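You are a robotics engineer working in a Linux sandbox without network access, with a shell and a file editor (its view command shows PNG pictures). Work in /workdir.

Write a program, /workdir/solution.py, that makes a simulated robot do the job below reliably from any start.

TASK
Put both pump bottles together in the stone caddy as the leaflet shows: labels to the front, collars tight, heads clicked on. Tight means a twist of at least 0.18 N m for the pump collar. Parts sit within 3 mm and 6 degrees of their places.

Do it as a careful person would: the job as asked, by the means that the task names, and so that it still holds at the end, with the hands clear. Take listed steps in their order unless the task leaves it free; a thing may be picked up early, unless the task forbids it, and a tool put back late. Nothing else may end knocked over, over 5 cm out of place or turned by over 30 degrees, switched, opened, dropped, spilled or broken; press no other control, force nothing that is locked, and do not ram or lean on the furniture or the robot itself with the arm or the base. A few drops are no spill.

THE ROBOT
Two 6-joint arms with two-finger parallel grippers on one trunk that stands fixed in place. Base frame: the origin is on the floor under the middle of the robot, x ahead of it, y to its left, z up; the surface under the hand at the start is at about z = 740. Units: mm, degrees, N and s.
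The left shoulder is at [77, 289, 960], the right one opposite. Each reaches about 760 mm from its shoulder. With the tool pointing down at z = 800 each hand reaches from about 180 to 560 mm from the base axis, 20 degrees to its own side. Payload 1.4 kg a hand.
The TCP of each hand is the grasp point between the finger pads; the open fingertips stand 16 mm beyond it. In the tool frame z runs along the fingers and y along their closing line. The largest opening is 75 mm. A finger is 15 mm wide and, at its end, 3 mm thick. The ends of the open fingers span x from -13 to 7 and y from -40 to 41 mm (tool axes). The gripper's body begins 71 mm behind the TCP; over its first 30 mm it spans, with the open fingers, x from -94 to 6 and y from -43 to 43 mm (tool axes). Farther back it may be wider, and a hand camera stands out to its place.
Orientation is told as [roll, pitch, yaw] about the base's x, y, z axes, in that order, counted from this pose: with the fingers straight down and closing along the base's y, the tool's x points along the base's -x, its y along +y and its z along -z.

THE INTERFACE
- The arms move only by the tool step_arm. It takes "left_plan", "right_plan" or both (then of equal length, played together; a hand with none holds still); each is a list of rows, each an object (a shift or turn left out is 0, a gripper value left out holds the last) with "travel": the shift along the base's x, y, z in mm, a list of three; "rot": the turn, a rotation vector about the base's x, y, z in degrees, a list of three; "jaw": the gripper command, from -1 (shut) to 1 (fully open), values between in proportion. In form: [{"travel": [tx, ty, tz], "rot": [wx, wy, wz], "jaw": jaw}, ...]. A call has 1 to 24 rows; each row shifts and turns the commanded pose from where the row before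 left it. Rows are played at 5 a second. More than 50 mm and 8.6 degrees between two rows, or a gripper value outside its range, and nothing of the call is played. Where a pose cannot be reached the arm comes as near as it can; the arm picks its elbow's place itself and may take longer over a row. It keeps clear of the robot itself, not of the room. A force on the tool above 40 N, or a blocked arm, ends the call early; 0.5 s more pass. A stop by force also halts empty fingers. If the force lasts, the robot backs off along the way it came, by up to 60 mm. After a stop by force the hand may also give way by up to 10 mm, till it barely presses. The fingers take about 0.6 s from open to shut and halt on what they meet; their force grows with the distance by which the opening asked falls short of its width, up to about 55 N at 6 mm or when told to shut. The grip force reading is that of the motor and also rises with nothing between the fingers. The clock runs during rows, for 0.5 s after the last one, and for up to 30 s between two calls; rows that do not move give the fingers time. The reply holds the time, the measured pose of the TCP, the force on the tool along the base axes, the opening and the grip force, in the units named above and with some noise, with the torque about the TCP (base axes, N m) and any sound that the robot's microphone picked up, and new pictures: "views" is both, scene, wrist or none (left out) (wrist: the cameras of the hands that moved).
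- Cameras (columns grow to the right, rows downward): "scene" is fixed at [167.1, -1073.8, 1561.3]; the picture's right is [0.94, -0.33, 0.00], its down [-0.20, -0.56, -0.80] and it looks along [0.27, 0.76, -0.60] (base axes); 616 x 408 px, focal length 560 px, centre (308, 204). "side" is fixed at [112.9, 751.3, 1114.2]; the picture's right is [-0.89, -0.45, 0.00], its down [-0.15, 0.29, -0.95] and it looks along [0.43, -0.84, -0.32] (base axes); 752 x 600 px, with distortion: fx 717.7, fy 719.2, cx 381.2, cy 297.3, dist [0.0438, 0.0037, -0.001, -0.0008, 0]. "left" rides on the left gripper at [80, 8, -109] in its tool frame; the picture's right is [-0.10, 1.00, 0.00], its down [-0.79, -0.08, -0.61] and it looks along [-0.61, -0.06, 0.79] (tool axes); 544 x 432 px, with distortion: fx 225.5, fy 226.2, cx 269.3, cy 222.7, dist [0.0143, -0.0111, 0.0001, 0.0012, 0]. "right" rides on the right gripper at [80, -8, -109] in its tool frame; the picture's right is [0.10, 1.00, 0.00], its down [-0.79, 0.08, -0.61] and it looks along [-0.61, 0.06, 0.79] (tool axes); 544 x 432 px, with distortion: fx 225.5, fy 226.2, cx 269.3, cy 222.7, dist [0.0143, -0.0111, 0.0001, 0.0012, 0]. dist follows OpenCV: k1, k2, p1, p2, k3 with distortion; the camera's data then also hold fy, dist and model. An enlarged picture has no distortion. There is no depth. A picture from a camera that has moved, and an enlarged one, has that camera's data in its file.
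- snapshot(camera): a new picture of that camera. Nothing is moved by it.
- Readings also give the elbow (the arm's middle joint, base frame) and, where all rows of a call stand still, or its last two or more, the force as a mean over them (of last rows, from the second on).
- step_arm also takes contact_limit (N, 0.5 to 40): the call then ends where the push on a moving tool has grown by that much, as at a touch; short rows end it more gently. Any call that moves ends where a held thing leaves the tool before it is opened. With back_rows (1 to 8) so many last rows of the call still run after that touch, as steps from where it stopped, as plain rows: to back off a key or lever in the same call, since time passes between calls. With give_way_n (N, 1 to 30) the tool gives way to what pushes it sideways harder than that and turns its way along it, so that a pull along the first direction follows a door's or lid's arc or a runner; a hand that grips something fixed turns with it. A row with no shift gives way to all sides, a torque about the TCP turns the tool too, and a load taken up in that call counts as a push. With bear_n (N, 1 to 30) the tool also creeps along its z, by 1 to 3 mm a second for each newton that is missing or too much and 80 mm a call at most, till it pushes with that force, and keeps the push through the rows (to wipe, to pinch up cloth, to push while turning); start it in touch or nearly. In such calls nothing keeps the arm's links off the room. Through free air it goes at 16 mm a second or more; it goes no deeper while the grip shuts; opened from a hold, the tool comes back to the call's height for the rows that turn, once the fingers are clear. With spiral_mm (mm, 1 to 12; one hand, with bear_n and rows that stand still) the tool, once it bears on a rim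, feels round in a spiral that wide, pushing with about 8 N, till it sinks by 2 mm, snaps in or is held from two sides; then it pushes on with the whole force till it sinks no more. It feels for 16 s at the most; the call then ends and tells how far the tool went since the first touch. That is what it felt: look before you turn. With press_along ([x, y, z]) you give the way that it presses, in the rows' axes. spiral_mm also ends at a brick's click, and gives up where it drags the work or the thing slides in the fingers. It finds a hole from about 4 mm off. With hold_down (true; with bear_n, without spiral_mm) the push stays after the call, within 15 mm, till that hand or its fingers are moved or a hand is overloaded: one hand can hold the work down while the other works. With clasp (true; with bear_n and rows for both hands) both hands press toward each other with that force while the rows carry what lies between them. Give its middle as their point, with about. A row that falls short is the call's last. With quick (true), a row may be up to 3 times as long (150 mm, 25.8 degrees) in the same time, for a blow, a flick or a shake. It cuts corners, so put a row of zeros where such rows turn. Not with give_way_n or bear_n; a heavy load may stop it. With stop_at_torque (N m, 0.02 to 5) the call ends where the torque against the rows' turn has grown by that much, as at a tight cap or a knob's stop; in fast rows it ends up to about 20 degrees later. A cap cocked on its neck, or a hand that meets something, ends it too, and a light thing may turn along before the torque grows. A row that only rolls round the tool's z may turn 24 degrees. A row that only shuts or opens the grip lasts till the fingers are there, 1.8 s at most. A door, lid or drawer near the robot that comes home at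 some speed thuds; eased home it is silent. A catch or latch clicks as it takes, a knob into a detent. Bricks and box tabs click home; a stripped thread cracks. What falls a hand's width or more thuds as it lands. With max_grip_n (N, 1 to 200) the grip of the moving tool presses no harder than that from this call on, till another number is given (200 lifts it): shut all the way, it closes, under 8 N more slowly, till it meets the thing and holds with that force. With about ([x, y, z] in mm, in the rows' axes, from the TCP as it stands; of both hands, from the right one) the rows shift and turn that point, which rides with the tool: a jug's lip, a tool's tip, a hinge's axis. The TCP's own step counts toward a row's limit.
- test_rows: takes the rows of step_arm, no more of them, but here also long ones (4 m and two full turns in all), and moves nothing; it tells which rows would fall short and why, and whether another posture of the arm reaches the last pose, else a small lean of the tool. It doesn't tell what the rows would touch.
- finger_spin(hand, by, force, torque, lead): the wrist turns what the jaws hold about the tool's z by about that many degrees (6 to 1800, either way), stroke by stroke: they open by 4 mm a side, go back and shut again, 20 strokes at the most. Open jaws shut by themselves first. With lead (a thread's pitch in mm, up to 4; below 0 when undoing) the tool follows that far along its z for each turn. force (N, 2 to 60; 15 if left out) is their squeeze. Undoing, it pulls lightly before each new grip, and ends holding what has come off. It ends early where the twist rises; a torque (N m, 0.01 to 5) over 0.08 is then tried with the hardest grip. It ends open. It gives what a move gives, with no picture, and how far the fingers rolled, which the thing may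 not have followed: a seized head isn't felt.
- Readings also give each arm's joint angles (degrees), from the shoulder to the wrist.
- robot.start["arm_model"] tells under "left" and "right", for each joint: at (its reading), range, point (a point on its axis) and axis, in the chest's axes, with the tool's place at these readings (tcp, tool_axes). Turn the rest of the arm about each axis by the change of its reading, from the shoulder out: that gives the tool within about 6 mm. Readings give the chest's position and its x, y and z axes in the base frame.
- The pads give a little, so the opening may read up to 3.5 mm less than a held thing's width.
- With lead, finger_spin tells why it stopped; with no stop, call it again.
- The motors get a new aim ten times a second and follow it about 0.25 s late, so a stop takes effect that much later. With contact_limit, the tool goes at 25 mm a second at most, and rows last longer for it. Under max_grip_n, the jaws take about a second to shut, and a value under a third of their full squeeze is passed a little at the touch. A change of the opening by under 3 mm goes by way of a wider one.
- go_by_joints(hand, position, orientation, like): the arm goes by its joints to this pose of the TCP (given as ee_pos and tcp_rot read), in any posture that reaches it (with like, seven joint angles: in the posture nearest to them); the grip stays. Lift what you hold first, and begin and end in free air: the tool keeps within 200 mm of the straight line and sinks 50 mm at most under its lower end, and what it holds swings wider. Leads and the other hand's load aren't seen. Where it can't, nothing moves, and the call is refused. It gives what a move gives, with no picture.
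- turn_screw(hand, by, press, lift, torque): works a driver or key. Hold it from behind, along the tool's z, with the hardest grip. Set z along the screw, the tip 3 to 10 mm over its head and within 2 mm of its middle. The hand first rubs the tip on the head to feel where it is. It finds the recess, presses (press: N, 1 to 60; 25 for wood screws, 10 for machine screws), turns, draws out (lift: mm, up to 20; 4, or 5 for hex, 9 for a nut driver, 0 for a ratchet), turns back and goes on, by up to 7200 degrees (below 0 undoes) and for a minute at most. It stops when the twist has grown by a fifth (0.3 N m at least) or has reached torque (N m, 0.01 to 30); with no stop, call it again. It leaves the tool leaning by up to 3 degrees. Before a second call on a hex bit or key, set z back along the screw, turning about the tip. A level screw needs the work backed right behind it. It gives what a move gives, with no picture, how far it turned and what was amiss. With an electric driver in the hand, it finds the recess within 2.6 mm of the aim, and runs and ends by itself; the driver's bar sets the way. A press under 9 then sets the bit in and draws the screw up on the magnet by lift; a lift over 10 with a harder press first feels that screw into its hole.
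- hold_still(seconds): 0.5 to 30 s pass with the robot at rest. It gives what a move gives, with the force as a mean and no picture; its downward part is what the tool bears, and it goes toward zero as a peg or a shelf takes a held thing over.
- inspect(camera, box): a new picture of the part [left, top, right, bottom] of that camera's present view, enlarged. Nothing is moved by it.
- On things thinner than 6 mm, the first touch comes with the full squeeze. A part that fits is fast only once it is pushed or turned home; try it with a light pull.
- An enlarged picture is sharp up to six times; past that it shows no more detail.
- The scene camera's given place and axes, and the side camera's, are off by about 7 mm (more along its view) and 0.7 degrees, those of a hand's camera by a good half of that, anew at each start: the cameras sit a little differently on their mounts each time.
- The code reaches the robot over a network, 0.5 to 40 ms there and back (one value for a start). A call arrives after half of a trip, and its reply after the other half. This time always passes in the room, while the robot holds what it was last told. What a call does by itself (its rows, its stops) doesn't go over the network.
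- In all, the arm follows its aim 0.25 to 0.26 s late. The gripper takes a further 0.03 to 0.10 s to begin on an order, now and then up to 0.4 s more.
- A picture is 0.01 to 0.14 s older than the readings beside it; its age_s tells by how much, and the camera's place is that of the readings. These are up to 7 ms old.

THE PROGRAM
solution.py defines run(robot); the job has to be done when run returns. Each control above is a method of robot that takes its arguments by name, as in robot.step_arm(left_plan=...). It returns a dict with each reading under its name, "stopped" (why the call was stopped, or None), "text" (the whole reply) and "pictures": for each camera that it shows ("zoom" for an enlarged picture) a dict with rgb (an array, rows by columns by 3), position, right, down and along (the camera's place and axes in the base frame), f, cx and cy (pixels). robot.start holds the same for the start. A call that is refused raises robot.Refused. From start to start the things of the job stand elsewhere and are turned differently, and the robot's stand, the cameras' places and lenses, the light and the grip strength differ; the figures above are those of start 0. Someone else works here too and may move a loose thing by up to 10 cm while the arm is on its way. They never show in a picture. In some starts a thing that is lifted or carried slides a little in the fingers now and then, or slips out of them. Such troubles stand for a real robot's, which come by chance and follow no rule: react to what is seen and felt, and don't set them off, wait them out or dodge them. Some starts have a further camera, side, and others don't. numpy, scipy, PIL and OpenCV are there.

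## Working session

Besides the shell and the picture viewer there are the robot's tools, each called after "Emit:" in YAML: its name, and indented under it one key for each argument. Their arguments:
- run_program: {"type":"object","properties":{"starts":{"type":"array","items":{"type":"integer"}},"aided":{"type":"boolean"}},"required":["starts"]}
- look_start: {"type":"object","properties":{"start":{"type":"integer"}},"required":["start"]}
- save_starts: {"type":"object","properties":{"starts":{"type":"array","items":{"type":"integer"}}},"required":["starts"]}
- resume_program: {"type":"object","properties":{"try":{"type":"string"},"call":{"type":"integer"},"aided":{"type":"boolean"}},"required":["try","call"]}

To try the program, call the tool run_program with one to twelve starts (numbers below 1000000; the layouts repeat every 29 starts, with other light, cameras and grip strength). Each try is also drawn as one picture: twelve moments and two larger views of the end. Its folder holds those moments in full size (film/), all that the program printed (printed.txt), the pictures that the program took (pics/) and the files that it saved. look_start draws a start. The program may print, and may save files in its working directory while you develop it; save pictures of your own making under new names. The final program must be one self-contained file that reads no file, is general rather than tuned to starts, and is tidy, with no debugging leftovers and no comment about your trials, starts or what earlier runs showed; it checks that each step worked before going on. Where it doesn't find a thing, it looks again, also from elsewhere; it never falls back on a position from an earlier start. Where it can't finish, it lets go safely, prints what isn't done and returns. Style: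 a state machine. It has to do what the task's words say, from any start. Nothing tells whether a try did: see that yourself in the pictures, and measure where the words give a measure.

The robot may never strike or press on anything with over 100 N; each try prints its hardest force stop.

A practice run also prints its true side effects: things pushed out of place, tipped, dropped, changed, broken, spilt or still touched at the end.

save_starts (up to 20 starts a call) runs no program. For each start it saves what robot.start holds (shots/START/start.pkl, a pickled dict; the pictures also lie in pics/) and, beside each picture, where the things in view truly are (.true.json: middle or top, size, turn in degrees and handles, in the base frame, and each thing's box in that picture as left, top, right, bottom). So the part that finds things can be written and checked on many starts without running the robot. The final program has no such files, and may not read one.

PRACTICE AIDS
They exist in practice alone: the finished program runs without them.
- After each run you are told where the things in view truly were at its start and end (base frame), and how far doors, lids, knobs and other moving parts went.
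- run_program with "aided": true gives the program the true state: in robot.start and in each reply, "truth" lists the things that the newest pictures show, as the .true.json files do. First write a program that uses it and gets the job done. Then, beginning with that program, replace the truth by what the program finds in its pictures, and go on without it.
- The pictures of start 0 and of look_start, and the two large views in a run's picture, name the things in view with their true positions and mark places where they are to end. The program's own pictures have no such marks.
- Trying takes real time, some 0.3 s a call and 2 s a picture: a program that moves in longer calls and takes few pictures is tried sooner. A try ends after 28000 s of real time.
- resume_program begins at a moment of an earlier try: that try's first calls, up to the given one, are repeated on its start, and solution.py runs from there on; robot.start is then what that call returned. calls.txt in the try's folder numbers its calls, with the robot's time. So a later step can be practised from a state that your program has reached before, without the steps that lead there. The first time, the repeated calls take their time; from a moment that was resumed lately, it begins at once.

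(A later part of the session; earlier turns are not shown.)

```bash
cd /workdir && cat src/40_belief.py src/45_scene.py
```

```text
# ---------------------------------------------------------------------------- belief

WOBBLE = np.array([0.8, 0.8, 0.8, 0.25, 0.25, 0.25])
WOBBLE_RANGE = 50.0


def variances(spread):
    return np.diag(np.square(np.asarray(spread, float)))


class Belief:
    """An error-state Kalman filter over a tree of frames."""

    def __init__(self):
        self.frames, self.covariance = [], np.zeros((0, 0))

    def enrol(self, frame, spread):
        first = len(self.covariance)
        self.frames.append(frame)
        self.covariance = np.pad(self.covariance, (0, 6))
        self.covariance[first:, first:] = variances(spread)
        return slice(first, first + 6)

    def between(self, origin, frame):
        """The pose of a frame seen from another (None is the room), and its slopes by the state."""
        if origin is None:
            return frame.pose, frame.slopes()
        placed = inv(origin.pose) @ frame.pose
        return placed, frame.slopes() - carried(placed) @ origin.slopes()

    def spread(self, origin, frame):
        slopes = self.between(origin, frame)[1]
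        return slopes @ self.covariance @ slopes.T

    def absorb(self, origin, frame, step, information, floor):
        """Takes in a best estimate of the pose between two frames, made with a prior widened by the floor."""
        placed, slopes = self.between(origin, frame)
        shared = self.covariance @ slopes.T
        spread = slopes @ shared
        loose = inv(spread + floor)
        aim = placed @ screw(spread @ loose @ step)
        for _ in range(3):
            change = shared @ loose @ step
            for other in self.frames:
                other.nudge(change[other.block])
            step = unscrew(inv(frame.pose) @ origin.pose @ aim)
        self.covariance -= shared @ information @ inv(np.eye(6) + (spread + floor) @ information) @ shared.T
        self.covariance = (self.covariance + self.covariance.T) / 2

    def expect(self, origin, frame, placed, spread, pivot=np.eye(4)):
        """Takes in that a frame must have about this pose in another, with a spread at the pivot in it."""
        floor = 1e-4 * np.eye(6)
        information = carried(pivot).T @ inv(variances(spread)) @ carried(pivot)
        miss = unscrew(inv(frame.pose) @ origin.pose @ placed)
        step = np.linalg.solve(information + inv(self.spread(origin, frame) + floor), information @ miss)
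        self.absorb(origin, frame, step, information, floor)


class Frame:
    """A pose in a parent frame (None is the room) that is known within some spread."""

    def __init__(self, belief, parent, local, spread):
        self.belief, self.parent, self.local = belief, parent, local
        self.block = belief.enrol(self, spread)

    @property
    def pose(self):
        return self.parent.pose @ self.local if self.parent else self.local

    def own_slopes(self):
        return np.eye(6)

    def slopes(self):
        """The step of this frame, in its own axes, per unit of each state."""
        slopes = np.zeros((6, len(self.belief.covariance)))
        slopes[:, self.block] = self.own_slopes()
        return slopes + carried(self.local) @ self.parent.slopes() if self.parent else slopes

    def nudge(self, step):
        self.local = self.local @ screw(step)

    def loosen(self, spread, axes=None):
        """Adds doubt, in the frame's own axes or along and about those of the given pose."""
        carry = np.eye(6) if axes is None else carried(inv(axes) @ self.pose)
        self.belief.covariance[self.block, self.block] += carry @ variances(spread) @ carry.T

    def fade(self, keep):
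        self.belief.covariance[self.block] *= keep
        self.belief.covariance[:, self.block] *= keep

    def attach(self, parent):
        """From now on the frame rides on this parent, from where it is."""
        self.local, slopes = self.belief.between(parent, self)
        self.parent = parent
        covariance = self.belief.covariance
        covariance[self.block] = slopes @ covariance
        covariance[:, self.block] = covariance @ slopes.T

    def rides_on(self, other):
        return self is other or bool(self.parent and self.parent.rides_on(other))


class Linkage(Frame):
    """The chain of joints from shoulder to tool; its states are the errors of the joint readings."""

    def __init__(self, belief, parent, joints):
        self.joints, self.offsets = joints, np.zeros(6)
        super().__init__(belief, parent, forward(joints), (0.8, 0.8, 1.2, 2.2, 2.2, 2.2))

    def own_slopes(self):
        steps = inv(self.local) @ forward(self.joints + self.offsets + 0.1 * np.eye(6))
        return 10 * np.c_[steps[:, :3, 3], rotvec(steps)].T

    def nudge(self, step):
        self.offsets = self.offsets + step
        self.bend(self.joints)

    def bend(self, joints):
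        self.joints, self.local = joints, forward(joints + self.offsets)


class Camera(Frame):
    def __init__(self, belief, parent, local, spread, name, data):
        super().__init__(belief, parent, local, spread)
        self.name, self.f, self.centre = name, data["f"], np.array([data["cx"], data["cy"]])
        self.size = np.array(np.shape(data["rgb"])[1::-1])


class Arm:
    """An arm as its motors read it, and where its tool and its camera are believed to be."""

    def __init__(self, belief, name, start):
        self.name, self.gap, self.held, self.squeezing = name, start[name + "_finger_gap"], None, False
        self.shoulder = shift(*SHOULDER[name])
        self.rest = np.array([10.0 * SIDE[name], -20, 115, 75, 0, 0])
        read, picture = self.reading(start), start["pictures"][name]
        self.mount = inv(read) @ camera_pose(picture)
        self.base = Frame(belief, None, self.shoulder, (6, 6, 6, 0.8, 0.8, 0.8))
        self.linkage = Linkage(belief, self.base, inverse(inv(self.shoulder) @ read))
        self.wobble = Frame(belief, self.linkage, np.eye(4), WOBBLE)
        self.tool = Frame(belief, self.wobble, np.eye(4), (2, 2, 2, 0.6, 0.6, 0.6))
        self.camera = Camera(belief, self.tool, self.mount, (3.5, 3.5, 4.5, 0.35, 0.35, 0.35), name, picture)
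        self.aim = self.joints

    @property
    def joints(self):
        return self.linkage.joints

    def reading(self, reply):
        turn = Rotation.from_euler("xyz", reply[self.name + "_tcp_rot"], degrees=True).as_matrix()
        return pose(turn, reply[self.name + "_ee_pos"]) @ TOOL_DOWN

    def follow(self, read):
        """Takes a new reading of the tool; what was learnt about the old posture alone fades."""
        joints = inverse(inv(self.shoulder) @ read)
        keep = math.exp(-norm(joints - self.joints) / WOBBLE_RANGE)
        self.linkage.bend(joints)
        self.wobble.local = screw(keep * unscrew(self.wobble.local))
        self.wobble.fade(keep)
        self.wobble.loosen(WOBBLE * math.sqrt(1 - keep * keep))

    def tool_at(self, joints):
        return self.base.pose @ forward(joints + self.linkage.offsets) @ (self.wobble.local @ self.tool.local)

    def joints_for(self, tools):
        return inverse(inv(self.base.pose) @ tools @ inv(self.wobble.local @ self.tool.local)) - self.linkage.offsets

    def outlines(self):
        """The shapes of the hand with their poses."""
        tool = self.tool.pose
        return [(GRIPPER_SHAPE, tool)] + [(shape, tool @ shift(y=side * self.gap / 2)) for side, shape in FINGER_SHAPES.items()]

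    def link_balls(self, joints):
        chain = links(joints + self.linkage.offsets)
        return np.concatenate([place_balls(self.base.pose @ link, balls) for link, balls in zip(chain, LINK_BALLS)], -2)

    def balls(self, joints, gap, cargo=None):
        balls = hand_balls(round(gap))
        if cargo:
            balls = np.vstack([balls, place_balls(cargo.local, cargo.balls)])
        return np.concatenate([place_balls(self.tool_at(joints), balls), self.link_balls(joints)], -2)


class Thing(Frame):
    """A thing of the job. Its origin is at its foot, z is its axis and -y its front.

    trust counts the looks that found it against those that did not. fronts are the turns about its axis
    at which its lettered side may yet be.
    """

    def __init__(self, belief, kind):
        super().__init__(belief, None, np.eye(4), np.zeros(6))
        self.kind, self.shape, self.blocks = kind, SHAPES[kind], BLOCKS[kind]
        self.trust, self.fronts = 0, [0]
        balls = []
        for block in self.blocks:
            half = min(block.half_x, block.half_y)
            radius = block.corner + math.hypot(half - block.corner, block.half_y - block.corner)
            levels = np.linspace(block.foot, block.top, 3 + int((block.top - block.foot) / max(radius, 10)))
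            balls += [(x, block.y, z, radius) for z in levels[1:-1] for x in {half - block.half_x, block.half_x - half}]
        self.balls = np.array(balls)

    @property
    def middle(self):
        return apply(self.pose, self.shape.middle)

    def put(self, parent, local, spread):
        """Forgets where the thing was. The spread is along and about the room's axes, at its middle."""
        self.parent, self.local = parent, local
        self.fade(0)
        self.unsettle(spread)

    def settled(self):
        """The way of resting that is nearest to the present attitude, and the attitude that goes with it."""
        rolls = spin(Z, np.arange(0, 360, ROLL_STEPS.get(self.kind, 1)))
        downs = apply(pose(self.pose) @ rolls, unit(RESTS[self.kind]))
        roll, way = np.unravel_index(downs[..., 2].argmin(), downs.shape[:2])
        return RESTS[self.kind][way], pose(swing(downs[roll, way], -UP) @ self.pose[:3, :3])

    def turn_frame(self, degrees):
        """Turns the frame about the axis without moving the thing."""
        carry, covariance = carried(spin(Z, degrees)), self.belief.covariance
        self.local = self.local @ spin(Z, degrees)
        covariance[self.block] = carry @ covariance[self.block]
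        covariance[:, self.block] = covariance[:, self.block] @ carry.T

    def unsettle(self, spread):
        self.loosen(spread, shift(*self.middle))


# ---------------------------------------------------------------------------- the scene

BOTTLES = ("amber", "green")
PUMP_PARTS = ("barrel", "spring", "piston", "collar", "head")
DARK_KINDS = ("caddy", "collar", "head")
KIT = Counter(("leaflet", "caddy", "stand") + BOTTLES + 2 * PUMP_PARTS)
TRUNK = (np.eye(4), [Block(160, 500, 0, 0, 850)])


class Scene:
    """The arms, the cameras and the things, with what hides or blocks what."""

    def __init__(self, start):
        self.belief = belief = Belief()
        self.arms = [Arm(belief, name, start) for name in HANDS]
        self.fixed_cameras = [Camera(belief, None, camera_pose(data), (6, 6, 12, 0.6, 0.6, 0.6), name, data)
                              for name, data in start["pictures"].items() if name in ("scene", "side")]
        self.things = []

    def known(self, *kinds):
        """The things whose place is known, the most trusted first."""
        return sorted((thing for thing in self.things if thing.trust > 0 and (thing.kind in kinds or not kinds)),
                      key=lambda thing: -thing.trust)

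    def loose(self, *kinds):
        return [thing for thing in self.known(*kinds or ("stand",) + BOTTLES + PUMP_PARTS) if thing.parent is None]

    def lost(self, kind):
        return [thing for thing in self.things if thing.trust <= 0 and thing.kind == kind]

    def missing(self):
        return KIT - Counter(thing.kind for thing in self.known())

    def other(self, arm):
        return self.arms[arm is self.arms[0]]

    def occlusion(self, camera, kind, place, ignore):
        """A test of which points of a thing at this place, given in the camera's frame, cannot be made out.

        A dark thing is lost in front of other dark things as well as behind them.
        """
        back = inv(camera.pose)
        middle = apply(back, place)
        dark = kind in DARK_KINDS
        covers = [(other.shape, other.pose, 1.0, dark and other.kind in DARK_KINDS)
                  for other in self.known() if other not in ignore]
        balls = np.zeros((0, 4))
        for arm in self.arms:
            covers += [(shape, placed, 1.0 if camera is arm.camera else 3.0, dark) for shape, placed in arm.outlines()]
            if camera is not arm.camera:
                balls = np.vstack([balls, place_balls(back, arm.link_balls(arm.joints))])
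        near = []
        for shape, placed, grow, behind in covers:
            centre = apply(back @ placed, shape.middle)
            size = sum(math.asin(min(1, radius / norm(place))) for radius, place
                       in ((shape.radius, centre), (SHAPES[kind].radius + 20, middle)))
            if angle(centre, middle) * DEG < size:
                near.append((shape, inv(back @ placed), grow, 4 if behind else 1))

        def hidden(points):
            reach = np.clip(points @ balls[:, :3].T / (points * points).sum(1, keepdims=True), 0, 1)
            result = (norm(reach[..., None] * points[:, None] - balls[:, :3], axis=2) < balls[:, 3]).any(1)
            for shape, into, grow, stretch in near:
                result |= shape.hides(into[:3, 3], apply(into, stretch * points), grow)
            return result

        return hidden

    def obstacles(self, ignore=()):
        return [TRUNK] + [(thing.pose, thing.blocks) for thing in self.known() if thing not in ignore]

    @staticmethod
    def distances(balls, obstacles, table=TABLE):
        """The distance of each ball to the table or the nearest obstacle, as far as that is under 40 mm."""
        flat = balls.reshape(-1, 4)
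        points, radii = np.ascontiguousarray(flat[:, :3]), flat[:, 3]
        room = points[:, 2] - table - radii
        squares = (points * points).sum(1)
        for placed, blocks in obstacles:
            size = max(norm([b.half_x, b.half_y + abs(b.y), max(b.top, -b.foot)]) for b in blocks)
            origin = placed[:3, 3]
            near = np.flatnonzero(squares - 2 * points @ origin + origin @ origin < (size + 40 + radii) ** 2)
            if len(near):
                local = apply(inv(placed), points[near])
                for block in blocks:
                    room[near] = np.minimum(room[near], block_distance(local, block) - radii[near])
        return room.reshape(balls.shape[:-1])
```

```bash
cd /workdir && cat src/50_rig.py
```

```text
# ---------------------------------------------------------------------------- moving and looking

ROW_TRAVEL, ROW_TURN, MAX_ROWS = 45.0, 8.2, 24


class Setback(Exception):
    """A step did not go as planned."""


class Rig:
    """Talks to the robot, and keeps the scene up to date with its replies."""

    def __init__(self, robot, scene):
        self.robot, self.scene, self.reply = robot, scene, robot.start

    def play(self, arm, rows, **options):
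        """Plays the rows; returns why they were stopped, or None."""
        for first in range(0, len(rows), MAX_ROWS):
            self.reply = self.robot.step_arm(**{arm.name + "_plan": rows[first:first + MAX_ROWS]}, **options)
            for each in self.scene.arms:
                each.follow(each.reading(self.reply))
                each.gap = self.reply[each.name + "_finger_gap"]
            if self.reply["stopped"]:
                break
        return self.reply["stopped"]

    @staticmethod
    def rows(postures, pace):
        """Rows along straight lines in joint space, starting and ending gently."""
        postures = np.array(postures)
        knots = np.arange(len(postures))

        def steps(at):
            tools = forward(np.stack([np.interp(at, knots, joint) for joint in postures.T], 1))
            return np.diff(tools[:, :3, 3], axis=0), rotvec(tools[1:] @ inv(tools[:-1]))

        fine = np.linspace(0, knots[-1], 20 * knots[-1] + 1)
        travel, turn = steps(fine)
        time = np.r_[0, np.maximum(norm(travel, axis=1) / ROW_TRAVEL, norm(turn, axis=1) / ROW_TURN).cumsum()] / pace
        shares = np.ones(1) if time[-1] < 0.5 else np.r_[0.5, np.ones(math.ceil(time[-1]) - 1), 0.5]
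        travel, turn = steps(np.interp(np.r_[0, shares.cumsum()] / shares.sum() * time[-1], time, fine))
        return [{"travel": a.tolist(), "rot": b.tolist()} for a, b in zip(travel, turn)]

    def drive(self, arm, postures, pace=1.0, gap=None, touching=False, **options):
        """Moves the aim through the postures. In free air, where the arm comes to rest shows where it is aiming."""
        rows = self.rows([arm.aim, *postures], pace)
        if gap is not None:
            rows[0]["jaw"] = self.jaw(gap)
        stopped = self.play(arm, rows, **options)
        halted = stopped or "out of reach" in self.reply["text"]
        arm.aim = postures[-1] + (1 if halted else 0 if touching else 0.4) * (arm.joints - postures[-1])
        if stopped and not (touching and options):
            raise Setback(f"the {arm.name} arm was stopped: {stopped}")
        return stopped

    def trace(self, arm, tools):
        """Moves the aim through tool poses that lie close together, one in each row."""
        postures = np.vstack([arm.aim, arm.joints_for(np.array(tools))])
        stopped = self.play(arm, [row for pair in zip(postures, postures[1:]) for row in self.rows(pair, 1.0)])
        arm.aim = arm.joints if stopped else postures[-1]
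        if stopped:
            raise Setback(f"the {arm.name} arm was stopped: {stopped}")

    def push(self, arm, joints, force, point):
        """Aims so far past a posture that the hand pushes upwards with this force at the point, and in no other way."""
        self.drive(arm, [joints + yielding(joints, force, apply(inv(arm.base.pose), point))], 0.1, touching=True)

    @staticmethod
    def line(arm, goal):
        """Postures that take the tool straight to the goal."""
        start = arm.tool_at(arm.aim)
        step = unscrew(inv(start) @ goal)
        parts = np.linspace(0, 1, 2 + int(norm(step) / 12))[1:]
        return arm.joints_for(np.array([start @ screw(part * step) for part in parts]))

    def glide(self, arm, goal, pace=0.35, **options):
        postures = self.line(arm, goal)
        if leeway(postures).min() < -2:
            raise Setback(f"the {arm.name} arm does not reach")
        return self.drive(arm, postures, pace, **options)

    def settle(self, arm, goal, tries=4):
        """Glides to the goal, and makes up for what the joints' friction holds back."""
        for _ in range(tries):
            if norm(unscrew(inv(arm.tool.pose) @ goal)) > 1.0:
                self.glide(arm, goal)

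    def rise(self, arm, height, pace=0.4):
        """Straight up, as far as the arm reaches."""
        postures = self.line(arm, shift(z=height) @ arm.tool_at(arm.aim))
        postures = postures[np.minimum.accumulate(leeway(postures)) > min(-0.5, leeway(arm.joints))]
        if len(postures):
            self.drive(arm, postures, pace)

    @staticmethod
    def jaw(gap):
        return float(np.clip(2 * gap / FULL_GAP - 1, -1, 1))

    def grip(self, arm, force):
        self.play(arm, [{"jaw": -1.0}], max_grip_n=force)
        arm.squeezing = True

    def open(self, arm, gap):
        self.play(arm, [{"jaw": self.jaw(gap)}])
        arm.squeezing = False

    def picture(self, camera, points=None, margin=0.0):
        """A new picture, enlarged around the points if any are given; None if they are out of view."""
        if points is None:
            data = self.robot.snapshot(camera=camera.name)["pictures"][camera.name]
        else:
            local = apply(inv(camera.pose), points)
            if local[:, 2].min() < 30:
                return None
            pixels = camera.f * local[:, :2] / local[:, 2:] + camera.centre
            low, high = np.maximum(pixels.min(0), 0), np.minimum(pixels.max(0), camera.size)
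            if (high <= low).any():
                return None
            wanted = high - low + 2 * margin * camera.f / local[:, 2].mean()
            size = camera.size * np.clip((wanted / camera.size).max(), 1 / 6, 1)
            corner = np.clip((low + high - size) / 2, 0, camera.size - size)
            frame = np.round(np.r_[corner, corner + size]).astype(int).tolist()
            data = self.robot.inspect(camera=camera.name, box=frame)["pictures"]["zoom"]
        for arm in self.scene.arms:
            if camera is arm.camera:
                arm.follow(camera_pose(data) @ inv(arm.mount))
        return Picture(camera, data)


class Eyes:
    """Measures where things are whose place is roughly known."""

    def __init__(self, rig, scene):
        self.rig, self.scene, self.belief = rig, scene, scene.belief

    def fit(self, picture, frame, shape, hidden):
        placed = self.belief.between(picture.camera, frame)[0]
        middle = apply(placed, shape.middle)
        along_view = carried(inv(pose(swing(UP, middle), middle)) @ placed)
        across, deep = 0.1 + 0.0002 * norm(middle), 0.006 * norm(middle)
        floor = along_view @ variances((across, across, deep, 0.5, 0.5, 0.2)) @ along_view.T
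        fit = Fit(picture, shape, placed, self.belief.spread(picture.camera, frame) + floor, hidden)
        fit.absorb = lambda: self.belief.absorb(picture.camera, frame, fit.step, fit.information, floor)
        return fit

    def find_fingers(self, arm, picture):
        """Learns how the camera sits on its hand from the outline of the fingers."""
        shape = Shape(finger_pieces(-1, arm.gap) + finger_pieces(1, arm.gap), DARK)
        mount = arm.camera.local
        fit = self.fit(picture, arm.tool, shape, lambda points: GRIPPER_SHAPE.hides(mount[:3, 3], apply(mount, points)))
        if fit.match > 0.55:
            fit.absorb()
        return fit.match > 0.55

    def trial(self, picture, thing):
        return self.fit(picture, thing, thing.shape, self.scene.occlusion(picture.camera, thing.kind, thing.middle, [thing]))

    def sight(self, picture, thing):
        """True if the thing is seen about where it should be, False if it is not, None if it is hidden."""
        fit = self.trial(picture, thing)
        if fit.share < 0.2 or fit.information is None:
            return None
        if fit.match < 0.6 or fit.surprise > 30:
            return False
        fit.absorb()
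        return True

    def doubt(self, camera, thing):
        """The greatest standard deviation of the thing's middle across the camera's line of sight."""
        sight = apply(inv(thing.pose), camera.pose[:3, 3]) - thing.shape.middle
        carry = carried(pose(swing(UP, sight), thing.shape.middle))[:2]
        return math.sqrt(np.linalg.eigvalsh(carry @ self.belief.spread(camera, thing) @ carry.T)[-1])

    def in_view(self, camera, thing):
        """The points of the thing's outline that the camera should see, and their share of the whole."""
        placed = inv(camera.pose) @ thing.pose
        points, _, outer = thing.shape.contour(inv(placed)[:3, 3], 80)
        local = apply(placed, points[outer])
        pixels = camera.f * local[:, :2] / np.maximum(local[:, 2:], 1) + camera.centre
        seen = (local[:, 2] > 30) & (pixels > 0).all(1) & (pixels < camera.size).all(1)
        seen[seen] = ~self.scene.occlusion(camera, thing.kind, thing.middle, [thing])(local[seen])
        return apply(camera.pose, local[seen]), seen.sum() / max(len(seen), 1)

    def close_up(self, camera, things, least=0.15):
        """An enlarged picture of those of the things of which enough is in view, or None."""
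        views = [(thing, *self.in_view(camera, thing)) for thing in things]
        shown = [(thing, points) for thing, points, share in views if share > least]
        if not shown:
            return None
        return self.rig.picture(camera, np.vstack([points for _, points in shown]),
                                5 + 3 * max(self.doubt(camera, thing) for thing, _ in shown))

    def look(self, camera, *things, also=()):
        """One enlarged picture of the things, with a verdict on each; the others are measured if they show."""
        picture = self.close_up(camera, things)
        if not picture:
            return [None] * len(things)
        for thing in also:
            self.sight(picture, thing)
        return [self.sight(picture, thing) for thing in things]

    def find_held(self, arm):
        """Measures how the held thing sits in the fingers, where it may have slid or swung; False if it is not found."""
        thing, pad = arm.held, shift(*PAD)
        thing.loosen((1.5, 0.3, 1.5, 0.5, 4, 0.5), arm.tool.pose @ pad)
        if self.look(arm.camera, thing)[0] is not False:
            return True
        thing.loosen((5, 1, 5, 4, 8, 4), arm.tool.pose @ pad)
        picture, believed = self.rig.picture(arm.camera), thing.local

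        def match(degrees):
            thing.local = pad @ spin(Y, degrees) @ inv(pad) @ believed
            fit = self.trial(picture, thing)
            return fit.match * min(fit.share, 0.4) * (1 - abs(degrees) / 1000)

        match(max(range(-105, 106, 15), key=match))
        if self.sight(picture, thing) and self.look(arm.camera, thing)[0]:
            return True
        thing.local = believed
        return False
```

```bash
cd /workdir && cat src/55_plan.py
```

```text
# ---------------------------------------------------------------------------- planning

# A way to hold a thing: the height and the width at which it is gripped, the squeeze, how far the fingertips reach
# past that point, how much wider the fingers open, and how far the closing line may turn away from its x axis.
Hold = namedtuple("Hold", "height width force depth room skew", defaults=[8, 14, 90])
BOTTLE_HOLDS = [Hold(103.5, 34, 55), Hold(102, 34, 55, 5, 10)]

# The first hold is the usual one, the others are for tight places. The stand is taken by its two holes.
HOLDS = {
    "amber": BOTTLE_HOLDS,
    "green": BOTTLE_HOLDS,
    "barrel": [Hold(96, 32.4, 50), Hold(96, 32.4, 50, 5, 10), Hold(76, 26.1, 50, 5, 10),
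               Hold(46, 5.7, 50, 6, 12), Hold(25, 5.7, 50, 5, 12)],
    "spring": [Hold(22, 16.8, 10), Hold(22, 16.8, 10, 5, 10)],
    "piston": [Hold(35, 11.2, 25), Hold(42, 11.2, 25, 6, 10)],
    "collar": [Hold(13, 41.4, 30), Hold(13, 41.4, 30, 5, 10)],
    "head": [Hold(18, 34, 55, 8, 14, 30), Hold(18, 34, 55, 6, 10, 45)],
    "stand": [Hold(75, 49, 200, 9, 18, 0)],
}

# Heights of a part's foot above that of its bottle: when it is clear of what it goes into, when it meets the
# narrowest place on its way, when it is let go, and when it has come to rest. Then the part that it goes into.
Fitting = namedtuple("Fitting", "clear gate release seat host")
FITTINGS = {
    "amber": Fitting(24, 24, 0, 0, "caddy"),
    "green": Fitting(24, 24, 0, 0, "caddy"),
    "barrel": Fitting(108, 48, 25, 14, "bottle"),
    "spring": Fitting(120, 120, 109, 82, "barrel"),
    "piston": Fitting(120, 120, 109, 108, "barrel"),
    "collar": Fitting(156, 131, 101.5, 101.5, "piston"),
    "head": Fitting(156, 156, 152, 144.6, "piston"),
}
FACING = BOTTLES + ("head",)
FINISHED_BOTTLE = BOTTLE_BLOCKS + [post(21, 96, 170)]
GRIP_TURNS, GRIP_LEANS = np.meshgrid(np.arange(0, 360, 6.0), np.arange(-120, 121, 6.0), indexing="ij")
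HOVER = 40.0
TRAVEL_ROOM = 28.0
JOINT_LEVERS = np.array([8.0, 8, 6, 4, 3, 2])
EASY, AWKWARD = 6.0, 9.0
HANDY_PLACES = ((380, -300), (380, 300), (330, 0), (460, -400), (460, 380), (440, -540))

# Grips are tool poses in the thing's frame. A final move takes the thing to its place in a bottle or the caddy.
Picks = namedtuple("Picks", "arm hold grips costs")
Move = namedtuple("Move", "cost arm thing hold grip goal final")


@functools.lru_cache
def grips(hold):
    """The closing line crosses the thing's axis at each turn, and the fingers lean about that line."""
    pad = shift(hold.depth - FINGER_FRONT - 0.5, 0, hold.depth - FINGER[0, 0])
    return shift(z=hold.height) @ spin(Z, GRIP_TURNS + 90) @ TOOL_DOWN @ spin(Y, -GRIP_LEANS) @ pad


def poor_view(grip):
    """The cost of how badly the hand's camera sees the foot of a thing in this grip."""
    lean = np.degrees(np.arctan2(-grip[..., Z, X], -grip[..., Z, Z]))
    return ((lean - 20) / 50) ** 2 + 4 * np.exp(-((lean + 33) / 18) ** 2)


def shortfall(value, comfortable, least):
    """A cost that rises from nothing at a comfortable value to one at the least that will do."""
    return np.where(value < least, np.inf, (np.maximum(comfortable - value, 0) / (comfortable - least)) ** 2)


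def cheapest(moves):
    return min((move for move in moves if move and np.isfinite(move.cost)), key=lambda move: move.cost, default=None)


class Planner:
    """Chooses grips, places and ways.

    Reserved are the frames and blocks of room that will be filled later, and table is the part of it that may
    be used. Unrest adds chance to the costs, so that a grip that failed is not tried over and over.
    """

    def __init__(self, scene):
        self.scene, self.random = scene, np.random.default_rng(0)
        self.reserved, self.table, self.unrest = [], None, 0.0

    def strain(self, arm, tools, lift, gap, obstacles):
        """How near the arm comes to its limits and to obstacles at each tool pose and straight above it.

        An open fingertip may brush the table, which the soft arm gives way to.
        """
        joints = arm.joints_for(np.array([shift(z=height) @ tools for height in (0, lift / 2, lift)]))
        tips = place_balls(tools, hand_balls(round(gap))[:TIP_BALLS])
        cost = 4 * shortfall(leeway(joints).min(0), 20, 2) + 3 * shortfall((tips[..., 2] - tips[..., 3]).min(-1) - TABLE, 4, -3.5)
        able = np.isfinite(cost)
        if able.any():
            balls = arm.balls(joints[:, able], gap)
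            cost[able] += shortfall(self.scene.distances(balls[..., :TIP_BALLS, :], obstacles, 0).min((0, 2)), 5, 0.5)
            cost[able] += 4 * shortfall(self.scene.distances(balls[..., TIP_BALLS:, :], obstacles).min((0, 2)), 10, 1)
        return cost

    def grip_costs(self, arm, thing, hold, placed, obstacles, lift=HOVER):
        tools = placed @ grips(hold)
        allowed = (abs(wrap(2 * GRIP_TURNS)) <= 2 * hold.skew) & (tools[..., Z, Z] < 0.3)
        if thing.kind == "stand":
            allowed &= abs(GRIP_LEANS - 30) <= 18
        else:
            obstacles = obstacles + [(placed, thing.blocks)]
        cost = np.full(allowed.shape, np.inf)
        cost[allowed] = self.strain(arm, tools[allowed], lift, hold.width + hold.room, obstacles)
        return cost + 4 * tools[..., Z, Y] ** 2 + (wrap(2 * GRIP_TURNS) / 80) ** 2 * (hold.skew < 90)

    def picks(self, thing, placed, obstacles, holds):
        """The grips that can take the thing from a pose; of a round thing, only the best at each lean."""
        found = []
        for arm, hold in itertools.product(self.scene.arms, holds):
            cost = self.grip_costs(arm, thing, hold, placed, obstacles) + 1.5 * (hold != HOLDS[thing.kind][0])
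            cost += self.unrest * (1 + np.sin(GRIP_LEANS / 20 + self.random.uniform(0, 2 * math.pi))) / 2
            keep = np.isfinite(cost) & ((cost == cost.min(0)) | (thing.kind in FACING))
            if keep.any():
                found.append(Picks(arm, hold, grips(hold)[keep], cost[keep]))
        return found

    def all_picks(self, thing, ignore=None):
        return self.picks(thing, thing.pose, self.scene.obstacles([thing, ignore]), HOLDS[thing.kind])

    def lasting(self):
        """The obstacles that are there to stay, now or later."""
        return [TRUNK] + [(frame.pose, blocks) for frame, blocks in self.reserved] + [
            (thing.pose, thing.blocks) for thing in self.scene.known("leaflet", "caddy")]

    def is_awkward(self, thing):
        """Whether the thing would be hard to take once the bottles are in the way."""
        return all(picks.costs.min() > 4 for picks in self.picks(thing, thing.pose, self.lasting(), HOLDS[thing.kind][:1]))

    def fitting(self, thing, picks, socket):
        """The best way to take the part to its place with one of these grips."""
        fitting = FITTINGS[thing.kind]
        goals = socket @ spin(Z, np.arange(0, 360, 360 if thing.kind in FACING else 10))
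        lowered = goals @ shift(z=fitting.release)
        cost = picks.costs + poor_view(picks.grips) + self.strain(
            picks.arm, lowered[:, None] @ picks.grips, fitting.clear - fitting.release + 18,
            picks.hold.width + picks.hold.room, self.scene.obstacles([thing]))
        goal, grip = np.unravel_index(cost.argmin(), cost.shape)
        return Move(cost[goal, grip], picks.arm, thing, picks.hold, picks.grips[grip], goals[goal], True)

    def putting(self, thing, picks, goal):
        """The best way to put the thing down at the goal with one of these grips."""
        cost = picks.costs + self.strain(picks.arm, goal @ picks.grips, HOVER, picks.hold.width + picks.hold.room,
                                         self.scene.obstacles([thing]))
        return Move(cost.min(), picks.arm, thing, picks.hold, picks.grips[cost.argmin()], goal, False)

    def free_places(self, thing, attitude, keep_off):
        """Poses on the table, in several parts of it and at several turns, with room around them."""
        (near, right), (_, left) = self.table
        spots = box(np.arange(near, 601, 20), np.arange(right, left, 20), [0])
        obstacles = self.scene.obstacles([thing]) + self.lasting() + keep_off
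        for turn in range(0, 360, 30):
            placed = resting(thing.kind, spin(Z, turn) @ attitude, np.zeros(2))
            points = spots[:, None] + apply(placed, thing.balls[:, :3])
            room = np.min([block_distance(apply(inv(frame), points), block) - thing.balls[:, 3]
                           for frame, blocks in obstacles for block in blocks], axis=(0, 2))
            cramped = 200 * shortfall(room, 60, 12) + 100 * shortfall(points[..., 0].min(1) - near, 40, 0)
            if np.isfinite(cramped).any():
                for spot in {np.argmin(cramped + norm(spots[:, :2] - wish, axis=1)) for wish in HANDY_PLACES}:
                    yield shift(*spots[spot]) @ placed

    def detour(self, thing, all_picks, socket, keep_off=()):
        """The best way to put the thing down where it can be gripped anew, and taken on to the socket if given."""
        rests, (present, attitude) = RESTS[thing.kind], thing.settled()
        attitudes = [attitude] + [pose(swing(down, -UP)) for down in rests[:rests.index(present)]]
        moves = [cheapest(self.putting(thing, picks, goal) for picks in all_picks)
                 for attitude in attitudes for goal in self.free_places(thing, attitude, list(keep_off))]
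        best, obstacles = None, self.scene.obstacles([thing]) + self.lasting()
        for move in sorted(filter(None, moves), key=lambda each: each.cost):
            if socket is None:
                return move
            if best and move.cost + 2.5 > best.cost:
                break
            onward = cheapest(self.fitting(thing, picks, socket)
                              for picks in self.picks(thing, move.goal, obstacles, HOLDS[thing.kind][:1]))
            best = cheapest([best, move._replace(cost=move.cost + (onward.cost + 1.5 if onward else 2 * AWKWARD))])
        return best

    def onward(self, thing, all_picks, socket, due):
        """The best move with one of these grips: straight to the socket if the part is due and that is easy."""
        direct = cheapest(self.fitting(thing, picks, socket) for picks in all_picks if due)
        return direct if direct and direct.cost < EASY else cheapest([direct, self.detour(thing, all_picks, socket)])

    def clearing(self, thing, blocker):
        """The best way to move another thing out of the way, with the cost of the grip that this allows."""
        freed = self.all_picks(thing, blocker)
        if not freed:
            return None
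        arm, hold, all_grips, costs = min(freed, key=lambda picks: picks.costs.min())
        balls = arm.balls(arm.joints_for(thing.pose @ all_grips[costs.argmin()]), hold.width + hold.room)
        keep_off = [(shift(*ball[:3]), [post(ball[3], -ball[3], ball[3])]) for ball in balls if ball[3] > 11]
        move = self.detour(blocker, self.all_picks(blocker), None, keep_off)
        return move and move._replace(cost=costs.min() + 0.2 * move.cost)

    def plan(self, thing, socket, due):
        """The next move that gets a loose part on its way."""
        picks = self.all_picks(thing)
        least = min((each.costs.min() for each in picks), default=np.inf)
        if least > EASY:
            clearing = cheapest(self.clearing(thing, other) for other in self.scene.loose()
                                if other is not thing and norm(other.middle - thing.middle) < 280)
            if clearing and clearing.cost + 2 < least:
                return clearing._replace(cost=clearing.cost + AWKWARD)
        return self.onward(thing, picks, socket, due)

    def replan(self, arm, hold, socket, due):
        """The best move for the held thing as it sits in the fingers; at the worst it is put down as it hangs."""
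        thing = arm.held
        picks = Picks(arm, hold, inv(thing.local)[None], np.zeros(1))
        return self.onward(thing, [picks], socket if thing.kind in FITTINGS else None, due) or cheapest(
            self.putting(thing, picks, goal) for goal in self.free_places(thing, TOOL_DOWN @ thing.local, []))

    def stroke(self, thing, placed):
        """The arm and the grips, in their order, for the longest easy clockwise turn of a thing about its axis."""
        best, obstacles = (0, None, None), self.scene.obstacles([thing])
        hold, count = HOLDS[thing.kind][0], len(GRIP_TURNS)
        for arm in self.scene.arms:
            cost = self.grip_costs(arm, thing, hold, placed, obstacles, 10)
            entries = np.isfinite(self.grip_costs(arm, thing, hold, placed, obstacles, 70))
            for first, lean in np.argwhere(cost < EASY):
                turns = (first - np.arange(count)) % count
                worst = np.maximum.accumulate(cost[turns, lean])
                worth = np.arange(count) * np.maximum.accumulate(entries[turns, lean]) / (
                    1 + (worst / 4) ** 2 + ((GRIP_LEANS[0, lean] - 15) / 60) ** 2)
                if worth.max() > best[0]:
                    turns = turns[:worth.argmax() + 1]
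                    best = (worth.max(), arm, grips(hold)[turns, lean], np.flatnonzero(entries[turns, lean]))
        if not best[0]:
            raise Setback(f"no hand can turn the {thing.kind}")
        return best[1:]

    def viewpoint(self, target, normal=UP):
        """An arm and a free posture from which its camera sees a point on a face with this normal."""
        options = []
        for arm in self.scene.arms:
            bearing = heading(target - SHOULDER[arm.name])
            joints = self.random.uniform((bearing - 50, -30, 30, 110, -60, -90), (bearing + 50, 70, 140, 220, 60, 90), (4000, 6))
            joints[:, 3] -= joints[:, 1] + joints[:, 2]
            cameras = arm.tool_at(joints) @ arm.camera.local
            seen, rays = apply(inv(cameras), [target])[:, 0], cameras[:, :3, 3] - target
            cost = (angle(rays, normal) / 50) ** 2 + ((norm(rays, axis=1) - 260) / 150) ** 2 + (angle(seen, (0, -0.4, 1)) / 20) ** 4
            for index in np.argsort(cost + shortfall(leeway(joints), 20, 5))[:40]:
                hidden = any(thing.shape.hides(apply(inv(thing.pose), cameras[index, :3, 3]),
                                               apply(inv(thing.pose), [target + 0.1 * rays[index]]))[0]
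                             for thing in self.scene.known())
                if not hidden and self.scene.distances(arm.balls(joints[index], FULL_GAP), self.scene.obstacles(), TABLE + 80).min() > 35:
                    options.append((cost[index], arm, joints[index]))
                    break
        if not options:
            raise Setback("there is no place to look from")
        return min(options, key=lambda option: option[0])[1:]

    def route(self, arm, goal, gap):
        """Postures that lead to the goal clear of everything, by a road map whose edges are tested when needed."""
        cargo, other = arm.held, self.scene.other(arm)
        obstacles = self.scene.obstacles([cargo])
        neighbour = other.balls(other.joints, other.gap)
        neighbour = neighbour[neighbour[:, 3] > 11]
        ends = np.array([arm.joints, goal])

        def tilts(joints):
            return angle((arm.tool_at(joints) @ cargo.local)[..., :3, Z], UP)

        def room(joints):
            balls = arm.balls(joints, gap, cargo)
            big = balls[:, balls[0, :, 3] > 11][:, ::2, None]
            apart = (norm(big[..., :3] - neighbour[:, :3], axis=-1) - big[..., 3] - neighbour[:, 3]).min((1, 2))
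            free = np.minimum(self.scene.distances(balls, obstacles).min(1), apart - 20)
            return np.where(tilts(joints) > tilts(ends).max() + 25, -99, free) if cargo and cargo.kind not in PUMP_PARTS else free

        def is_free(joints):
            away = norm((joints[:, None] - ends) * JOINT_LEVERS, axis=2)
            return room(joints) >= np.minimum(TRAVEL_ROOM, (end_room - 1 + 0.15 * away).min(1))

        end_room = room(ends)
        along = np.linspace(*ends, 5)
        tools = arm.tool_at(along)
        if cargo:
            upright = (tools @ cargo.local)[:, :3, Z]
            for tool, axis, wanted in zip(tools, upright, np.linspace(upright[0], upright[-1], 5)):
                tool[:3, :3] = swing(axis, wanted) @ tool[:3, :3]
        raised = arm.joints_for(np.array([shift(z=lift) @ tools for lift in (30, 70, 120, 180)])).reshape(-1, 6)
        scattered = self.random.normal(np.repeat(along, 16, 0) - (0, 15, 0, 0, 0, 0), (10, 15, 20, 20, 20, 20))
        nodes = np.vstack([raised, scattered, arm.rest])
        nodes = nodes[leeway(nodes) > 1]
        nodes = np.vstack([ends, nodes[is_free(nodes)]])
        lengths = norm((nodes[:, None] - nodes) * JOINT_LEVERS, axis=2) + 60
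        tested = set()
        for _ in range(400):
            following = dijkstra(lengths, indices=1, return_predecessors=True)[1]
            if following[0] < 0:
                break
            path = [0]
            while path[-1] != 1:
                path.append(following[path[-1]])
            for a, b in zip(path, path[1:]):
                if (a, b) not in tested and not is_free(np.linspace(nodes[a], nodes[b], int(lengths[a, b] / 18))).all():
                    lengths[a, b] = lengths[b, a] = np.inf
                    break
                tested.add((a, b))
            else:
                return nodes[path[1:]]
        raise Setback(f"the {arm.name} arm has no free way")
```

```bash
cd /workdir && cat src/60_find.py
```

```text
# ---------------------------------------------------------------------------- searching

WORK_AREA = np.array([[245.0, -740.0], [900.0, 450.0]])
LEAFLET_PLACES = box(range(560, 900, 6), range(-420, 320, 6), [TABLE])
LEAFLET_ATTITUDES = spin(Z, np.arange(-112, -67, 2.0)) @ spin(X, -30)
FULL_TRUST = 3

# The tone of each kind, and the range of its lightness against the table.
LOOKS = {
    "caddy": ("grey", -1.5, -0.25), "stand": ("warm", -2, 0.2), "amber": ("warm", -2, 0.2), "green": ("green", -2.5, 0),
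    "barrel": ("grey", -0.35, 1), "spring": ("grey", -0.9, -0.1), "piston": ("blue", -2, 0.2),
    "collar": ("grey", -3, -0.7), "head": ("grey", -3, -0.7),
}
Guess = namedtuple("Guess", "value kind placed")


def patch(xs, ys, zs):
    """A grid of points, half a millimetre apart, on a face."""
    axes = [np.arange(low, high + 0.1, 0.5) for low, high in (xs, ys, zs)]
    return np.stack(np.meshgrid(*axes, indexing="ij"), -1).squeeze()


# Where a thing is lettered, the normal of that face, and the turns after which its outline is the same.
Lettering = namedtuple("Lettering", "points normal turns")
LETTERING = {"caddy": Lettering(patch((-80, 80), (-41, -33), (32, 32)), UP, (0, 180)),
             **dict.fromkeys(BOTTLES, Lettering(patch((-12, 12), (-25, -25), (46, 71)), (0, -1, 0), (0, 90, 180, 270)))}


class Finder:
    """Finds things by their colour against the table, and tells them apart by their outline."""

    def __init__(self, eyes):
        self.eyes, self.rig, self.scene, self.belief = eyes, eyes.rig, eyes.scene, eyes.belief
        self.leaflet = self.enlist("leaflet")
        self.leaflet_votes = np.zeros((len(LEAFLET_ATTITUDES), len(LEAFLET_PLACES)))

    def scan(self, wide):
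        """Checks the known things in a wide picture, and looks closely at whatever else is on the table."""
        camera = wide.camera
        ground = wide.on_level(np.indices(wide.smooth.shape[:2]).T.swapaxes(0, 1)[..., ::-1], TABLE + 10)
        scales = wide.f / apply(inv(camera.pose), ground)[..., 2].clip(40)
        area = ((ground[..., :2] > WORK_AREA[0]) & (ground[..., :2] < WORK_AREA[1])).all(-1)
        table = area & ~self.cover(wide, self.scene.known())
        if table.sum() < 2000:
            return
        tones, light = wide.tones(table)
        coloured = np.any(list(tones.values()), axis=0)
        tones["grey"] |= ~coloured & (morph(light, cv2.MORPH_BLACKHAT, 20 * np.median(scales[table])) > 0.2)
        for tone in ("warm", "green", "blue"):
            rim = morph(tones[tone], cv2.MORPH_DILATE, 7) & tones["grey"]
            tones[tone], tones["grey"] = tones[tone] | rim, tones["grey"] & ~rim
        bare = area & ~morph(coloured | tones["grey"], cv2.MORPH_DILATE, 3) & (light > -0.5)
        unchecked = [thing for thing in self.scene.known(*LOOKS) if thing.parent is None]
        for _ in range(30):
            for thing in [thing for thing in unchecked if self.eyes.doubt(camera, thing) < 5]:
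                unchecked.remove(thing)
                self.check(wide, tones, thing)
            cover = self.cover(wide, [thing for thing in self.scene.known() if thing not in unchecked])
            blobs = [(size, tone, blob) for tone, mask in tones.items()
                     for size, blob in self.blobs(mask & area, bare, cover, scales)]
            if not blobs:
                break
            _, tone, blob = max(blobs, key=lambda each: each[0])
            picture = self.rig.picture(camera, ground[blob], 18)
            guesses = self.guesses(picture, wide, tone, blob, bare & table, cover) if picture else []
            if not any(self.adopt(picture, guess, unchecked) for guess in guesses[:2]):
                area &= ~blob

    def cover(self, picture, things):
        """The part of the picture that the arms and these things fill."""
        mask = np.zeros(picture.smooth.shape[:2], np.uint8)
        for thing in things:
            mask |= picture.silhouette(thing.shape, thing.pose, 4 + 3 * thing.shape.rough)
        for arm in self.scene.arms:
            own = picture.camera is arm.camera
            for shape, placed in arm.outlines():
                mask |= picture.silhouette(shape, placed, 3 if own else 15)
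            for *centre, radius in [] if own else place_balls(inv(picture.camera.pose), arm.balls(arm.joints, arm.gap)):
                if centre[2] > 60:
                    cv2.circle(mask, picture.pixels(np.array(centre)).astype(int).tolist(),
                               int((radius + 10) * picture.f / centre[2]), 1, -1)
        return mask > 0

    @staticmethod
    def blobs(mask, table, cover, scales):
        """The patches of the mask that have the bulk of a thing and table around them, with their area."""
        _, labels = cv2.connectedComponents(morph(mask & ~cover, cv2.MORPH_CLOSE, 3).astype(np.uint8))
        sizes = np.bincount(labels.ravel(), (scales ** -2.0).ravel())
        thick = cv2.distanceTransform((labels > 0).astype(np.uint8), cv2.DIST_L2, 3) > np.maximum(4.5 * scales, 1.5)
        for label in np.unique(labels[thick]):
            blob = labels == label
            around = morph(blob, cv2.MORPH_DILATE, 9) & ~morph(blob, cv2.MORPH_DILATE, 5)
            if sizes[label] < 45000 and (around & table & ~cover).sum() > 0.15 * around.sum() + 0.35 * (around & ~cover).sum():
                yield sizes[label], blob

    def guesses(self, picture, wide, tone, blob, bare, cover):
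        """What the patch may be and how it would lie, the best guess first."""
        middle = np.argwhere(blob).mean(0)[::-1]
        scale = picture.scale_at(wide.on_level(middle, TABLE + 20))
        factor = min(1.0, 1 / scale)
        small = picture.reduced(factor)
        near, bare, cover = (small.adopt(wide, mask) for mask in (blob, bare, cover))
        if not bare.any():
            return []
        tones, light = small.tones(bare)
        unsure = cover | np.any([mask for name, mask in tones.items() if name != tone], axis=0)
        found = []
        for kind, (own_tone, darkest, lightest) in LOOKS.items():
            shape = SHAPES[kind]
            if own_tone != tone:
                continue
            mask = picture.coils(scale).reduced(factor).smooth[..., 0] > 75 if shape.coiled else tones[tone]
            mask = morph(mask, cv2.MORPH_CLOSE, 4)
            evidence = np.where(unsure | (mask & ~morph(near, cv2.MORPH_DILATE, 16)), -0.15, 2.0 * mask - 1)
            options = []
            for down in RESTS[kind] if self.scene.lost(kind) else RESTS[kind][:1]:
                for turn in range(0, 360, 10):
                    attitude = spin(Z, turn) @ pose(swing(down, -UP))
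                    value, placed = self.match(small, evidence, kind, attitude, wide, middle)
                    options.append(Guess(value * (1 if down is RESTS[kind][0] else 0.97), kind, placed))
            best = max(options, key=lambda guess: guess.value)
            inside = small.silhouette(shape, best.placed)
            shown = inside & ~unsure
            if best.value > 0.4 * inside.sum() > 0 and mask[shown].mean() > 0.65 and darkest < np.median(light[shown]) < lightest:
                found.append(best)
        return sorted(found, key=lambda guess: -guess.value)

    @staticmethod
    def match(picture, evidence, kind, attitude, wide, pixel):
        """Slides a thing over the table, from the ray through a pixel of the wide picture, to the most evidence."""
        shape = SHAPES[kind]
        height = apply(resting(kind, attitude, np.zeros(2)), shape.middle)[2]
        middle = wide.on_level(pixel, height)
        inside = picture.silhouette(shape, resting(kind, attitude, middle))
        outside = morph(inside, cv2.MORPH_DILATE, 7)
        left, top, width, high = cv2.boundingRect(outside.astype(np.uint8))
        if not width:
            return 0.0, resting(kind, attitude, middle)
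        template = (1.5 * inside - 0.5 * outside)[top:top + high, left:left + width]
        values = cv2.matchTemplate(evidence.astype(np.float32), template.astype(np.float32), cv2.TM_CCORR)
        _, value, _, corner = cv2.minMaxLoc(values)
        return value, resting(kind, attitude, picture.on_level(picture.project(middle) + corner - (left, top), height))

    def adopt(self, picture, guess, unchecked):
        """Takes a guess for true if its edges bear it out: as a known thing seen anew, a lost one, or a new one."""
        camera, shape = picture.camera, SHAPES[guess.kind]
        middle = apply(guess.placed, shape.middle)
        carry = carried(inv(shift(*middle)) @ guess.placed)
        slack = math.sqrt(np.trace(self.belief.spread(None, camera)[3:, 3:]))
        spread = carry @ variances((2, 2, 2, slack, slack, 5)) @ carry.T
        along = carry[:, :3] @ (middle - camera.pose[:3, 3]) * (0.01 + 0.015 * slack)
        placed = inv(camera.pose) @ guess.placed
        fit = Fit(picture, shape, placed, spread + np.outer(along, along),
                  self.scene.occlusion(camera, guess.kind, middle, unchecked))
        if fit.match < 0.65 or fit.share < 0.45:
            return False
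        twins = [thing for thing in unchecked if thing.kind == guess.kind
                 and norm(thing.middle - middle) < 10 + 4 * self.eyes.doubt(camera, thing)]
        thing = min(twins or self.scene.lost(guess.kind) or [self.enlist(guess.kind)],
                    key=lambda each: norm(each.middle - middle))
        placed = placed @ screw(fit.step)
        if twins:
            unchecked.remove(thing)
            turn = heading((inv(camera.pose @ placed) @ thing.pose)[:3, X])
            placed = placed @ spin(Z, turn)
        else:
            thing.put(None, resting(guess.kind, spin(Z, rotvec(camera.pose @ placed @ inv(guess.placed))[2]) @ guess.placed,
                                    middle), (40, 40, 0.3, 0.3, 0.3, 8))
            thing.trust, thing.fronts = 0, list(LETTERING[guess.kind].turns) if guess.kind in LETTERING else [0]
        self.belief.expect(camera, thing, placed, (1.5, 1.5, 0.03 * norm(placed[:3, 3]), 90, 90, 90),
                           pose(swing(UP, inv(placed)[:3, 3] - shape.middle), shape.middle))
        thing.trust = min(thing.trust + 1, FULL_TRUST)
        if self.eyes.sight(picture, thing):
            self.read_front(picture, thing)
        return True

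    def enlist(self, kind):
        self.scene.things.append(Thing(self.belief, kind))
        return self.scene.things[-1]

    def check(self, wide, tones, thing):
        """Looks closely at a thing unless it is well known and its colour still shows where it should."""
        shown = wide.silhouette(thing.shape, thing.pose) & ~self.cover(wide, set(self.scene.known()) - {thing})
        if shown.sum() < 25:
            return
        if thing.trust >= FULL_TRUST and len(thing.fronts) == 1 and tones[LOOKS[thing.kind][0]][shown].mean() > 0.5:
            return
        picture = self.eyes.close_up(wide.camera, [thing], 0.4)
        seen = picture and self.eyes.sight(picture, thing)
        if seen:
            thing.trust = min(thing.trust + 1, FULL_TRUST)
            self.read_front(picture, thing)
        elif seen is False:
            thing.trust -= 1 if tones[LOOKS[thing.kind][0]][shown].mean() > 0.15 else FULL_TRUST

    def read_front(self, picture, thing):
        """Narrows down which side of the thing is lettered, and turns its frame to match."""
        for turn in list(thing.fronts):
            if len(thing.fronts) == 1:
                break
            share = self.letters(picture, thing, turn)
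            if share > 0.16:
                thing.fronts = [turn]
            elif share < 0.04 and thing.kind in BOTTLES:
                thing.fronts.remove(turn)
        if len(thing.fronts) == 1:
            thing.turn_frame(thing.fronts.pop())
            thing.fronts = [0]

    def letters(self, picture, thing, turn=0):
        """The share of light strokes where the letters would be after this turn; not a number if that is hidden."""
        lettering = LETTERING[thing.kind]
        placed = inv(picture.camera.pose) @ thing.pose @ spin(Z, turn)
        local = apply(placed, lettering.points)
        pixels, few = picture.pixels(local), local[::8, ::8].reshape(-1, 3)
        hidden = self.scene.occlusion(picture.camera, thing.kind, thing.middle, [thing])
        if angle(-few.mean(0), placed[:3, :3] @ lettering.normal) > 75 or picture.scale_at(thing.middle) < 1.2 \
                or not picture.holds(pixels).all() or hidden(few).mean() > 0.1:
            return math.nan
        return (morph(np.log(picture.sample(pixels).mean(2) + BLACK_LEVEL), cv2.MORPH_TOPHAT, 11) > 0.12).mean()

    def place_leaflet(self, wide):
        """Votes for the places where the leaflet's outline would have edges on it and print within."""
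        steps = np.linspace(0.03, 0.97, 16)
        sides = [(np.c_[420 * steps - 210, 0 * steps, 0 * steps + z], (0, 0, way)) for z, way in ((9, -1), (307, 1))]
        sides += [(np.c_[0 * steps + 210 * way, 0 * steps, 307 * steps], (way, 0, 0)) for way in (-1, 1)]
        inner, outer = (np.vstack([points + step * np.array(way) for points, way in sides]) for step in (-7, 7))
        face = box(range(-180, 181, 45), [0], range(40, 281, 40))
        light = np.log(wide.smooth[..., 2] + BLACK_LEVEL)
        printed = cv2.blur((morph(light, cv2.MORPH_BLACKHAT, 7) > 0.15).astype(np.float32), (15, 15))
        shown = 1 - self.cover(wide, self.scene.known(*LOOKS)).astype(np.float32)
        layers = wide.showing(cv2.merge([morph(light, cv2.MORPH_CLOSE, 3), np.minimum(10 * printed, 1), shown]))
        for attitude, votes in zip(LEAFLET_ATTITUDES, self.leaflet_votes):
            pixels = [wide.project(LEAFLET_PLACES[:, None] + apply(attitude, points)) for points in (inner, outer, face)]
            within, without, sheet = (layers.sample(each) * wide.holds(each)[..., None] for each in pixels)
            step = (within - without)[..., 0]
            edges = np.clip(np.maximum(step, -0.3 * step) / 0.15, 0, 1) * within[..., 2] * without[..., 2]
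            votes += (edges.mean(1) * (sheet[..., 1] * sheet[..., 2]).mean(1)) ** 2
        turn, place = np.unravel_index(self.leaflet_votes.argmax(), self.leaflet_votes.shape)
        self.leaflet.local, self.leaflet.trust = shift(*LEAFLET_PLACES[place]) @ LEAFLET_ATTITUDES[turn], FULL_TRUST
```

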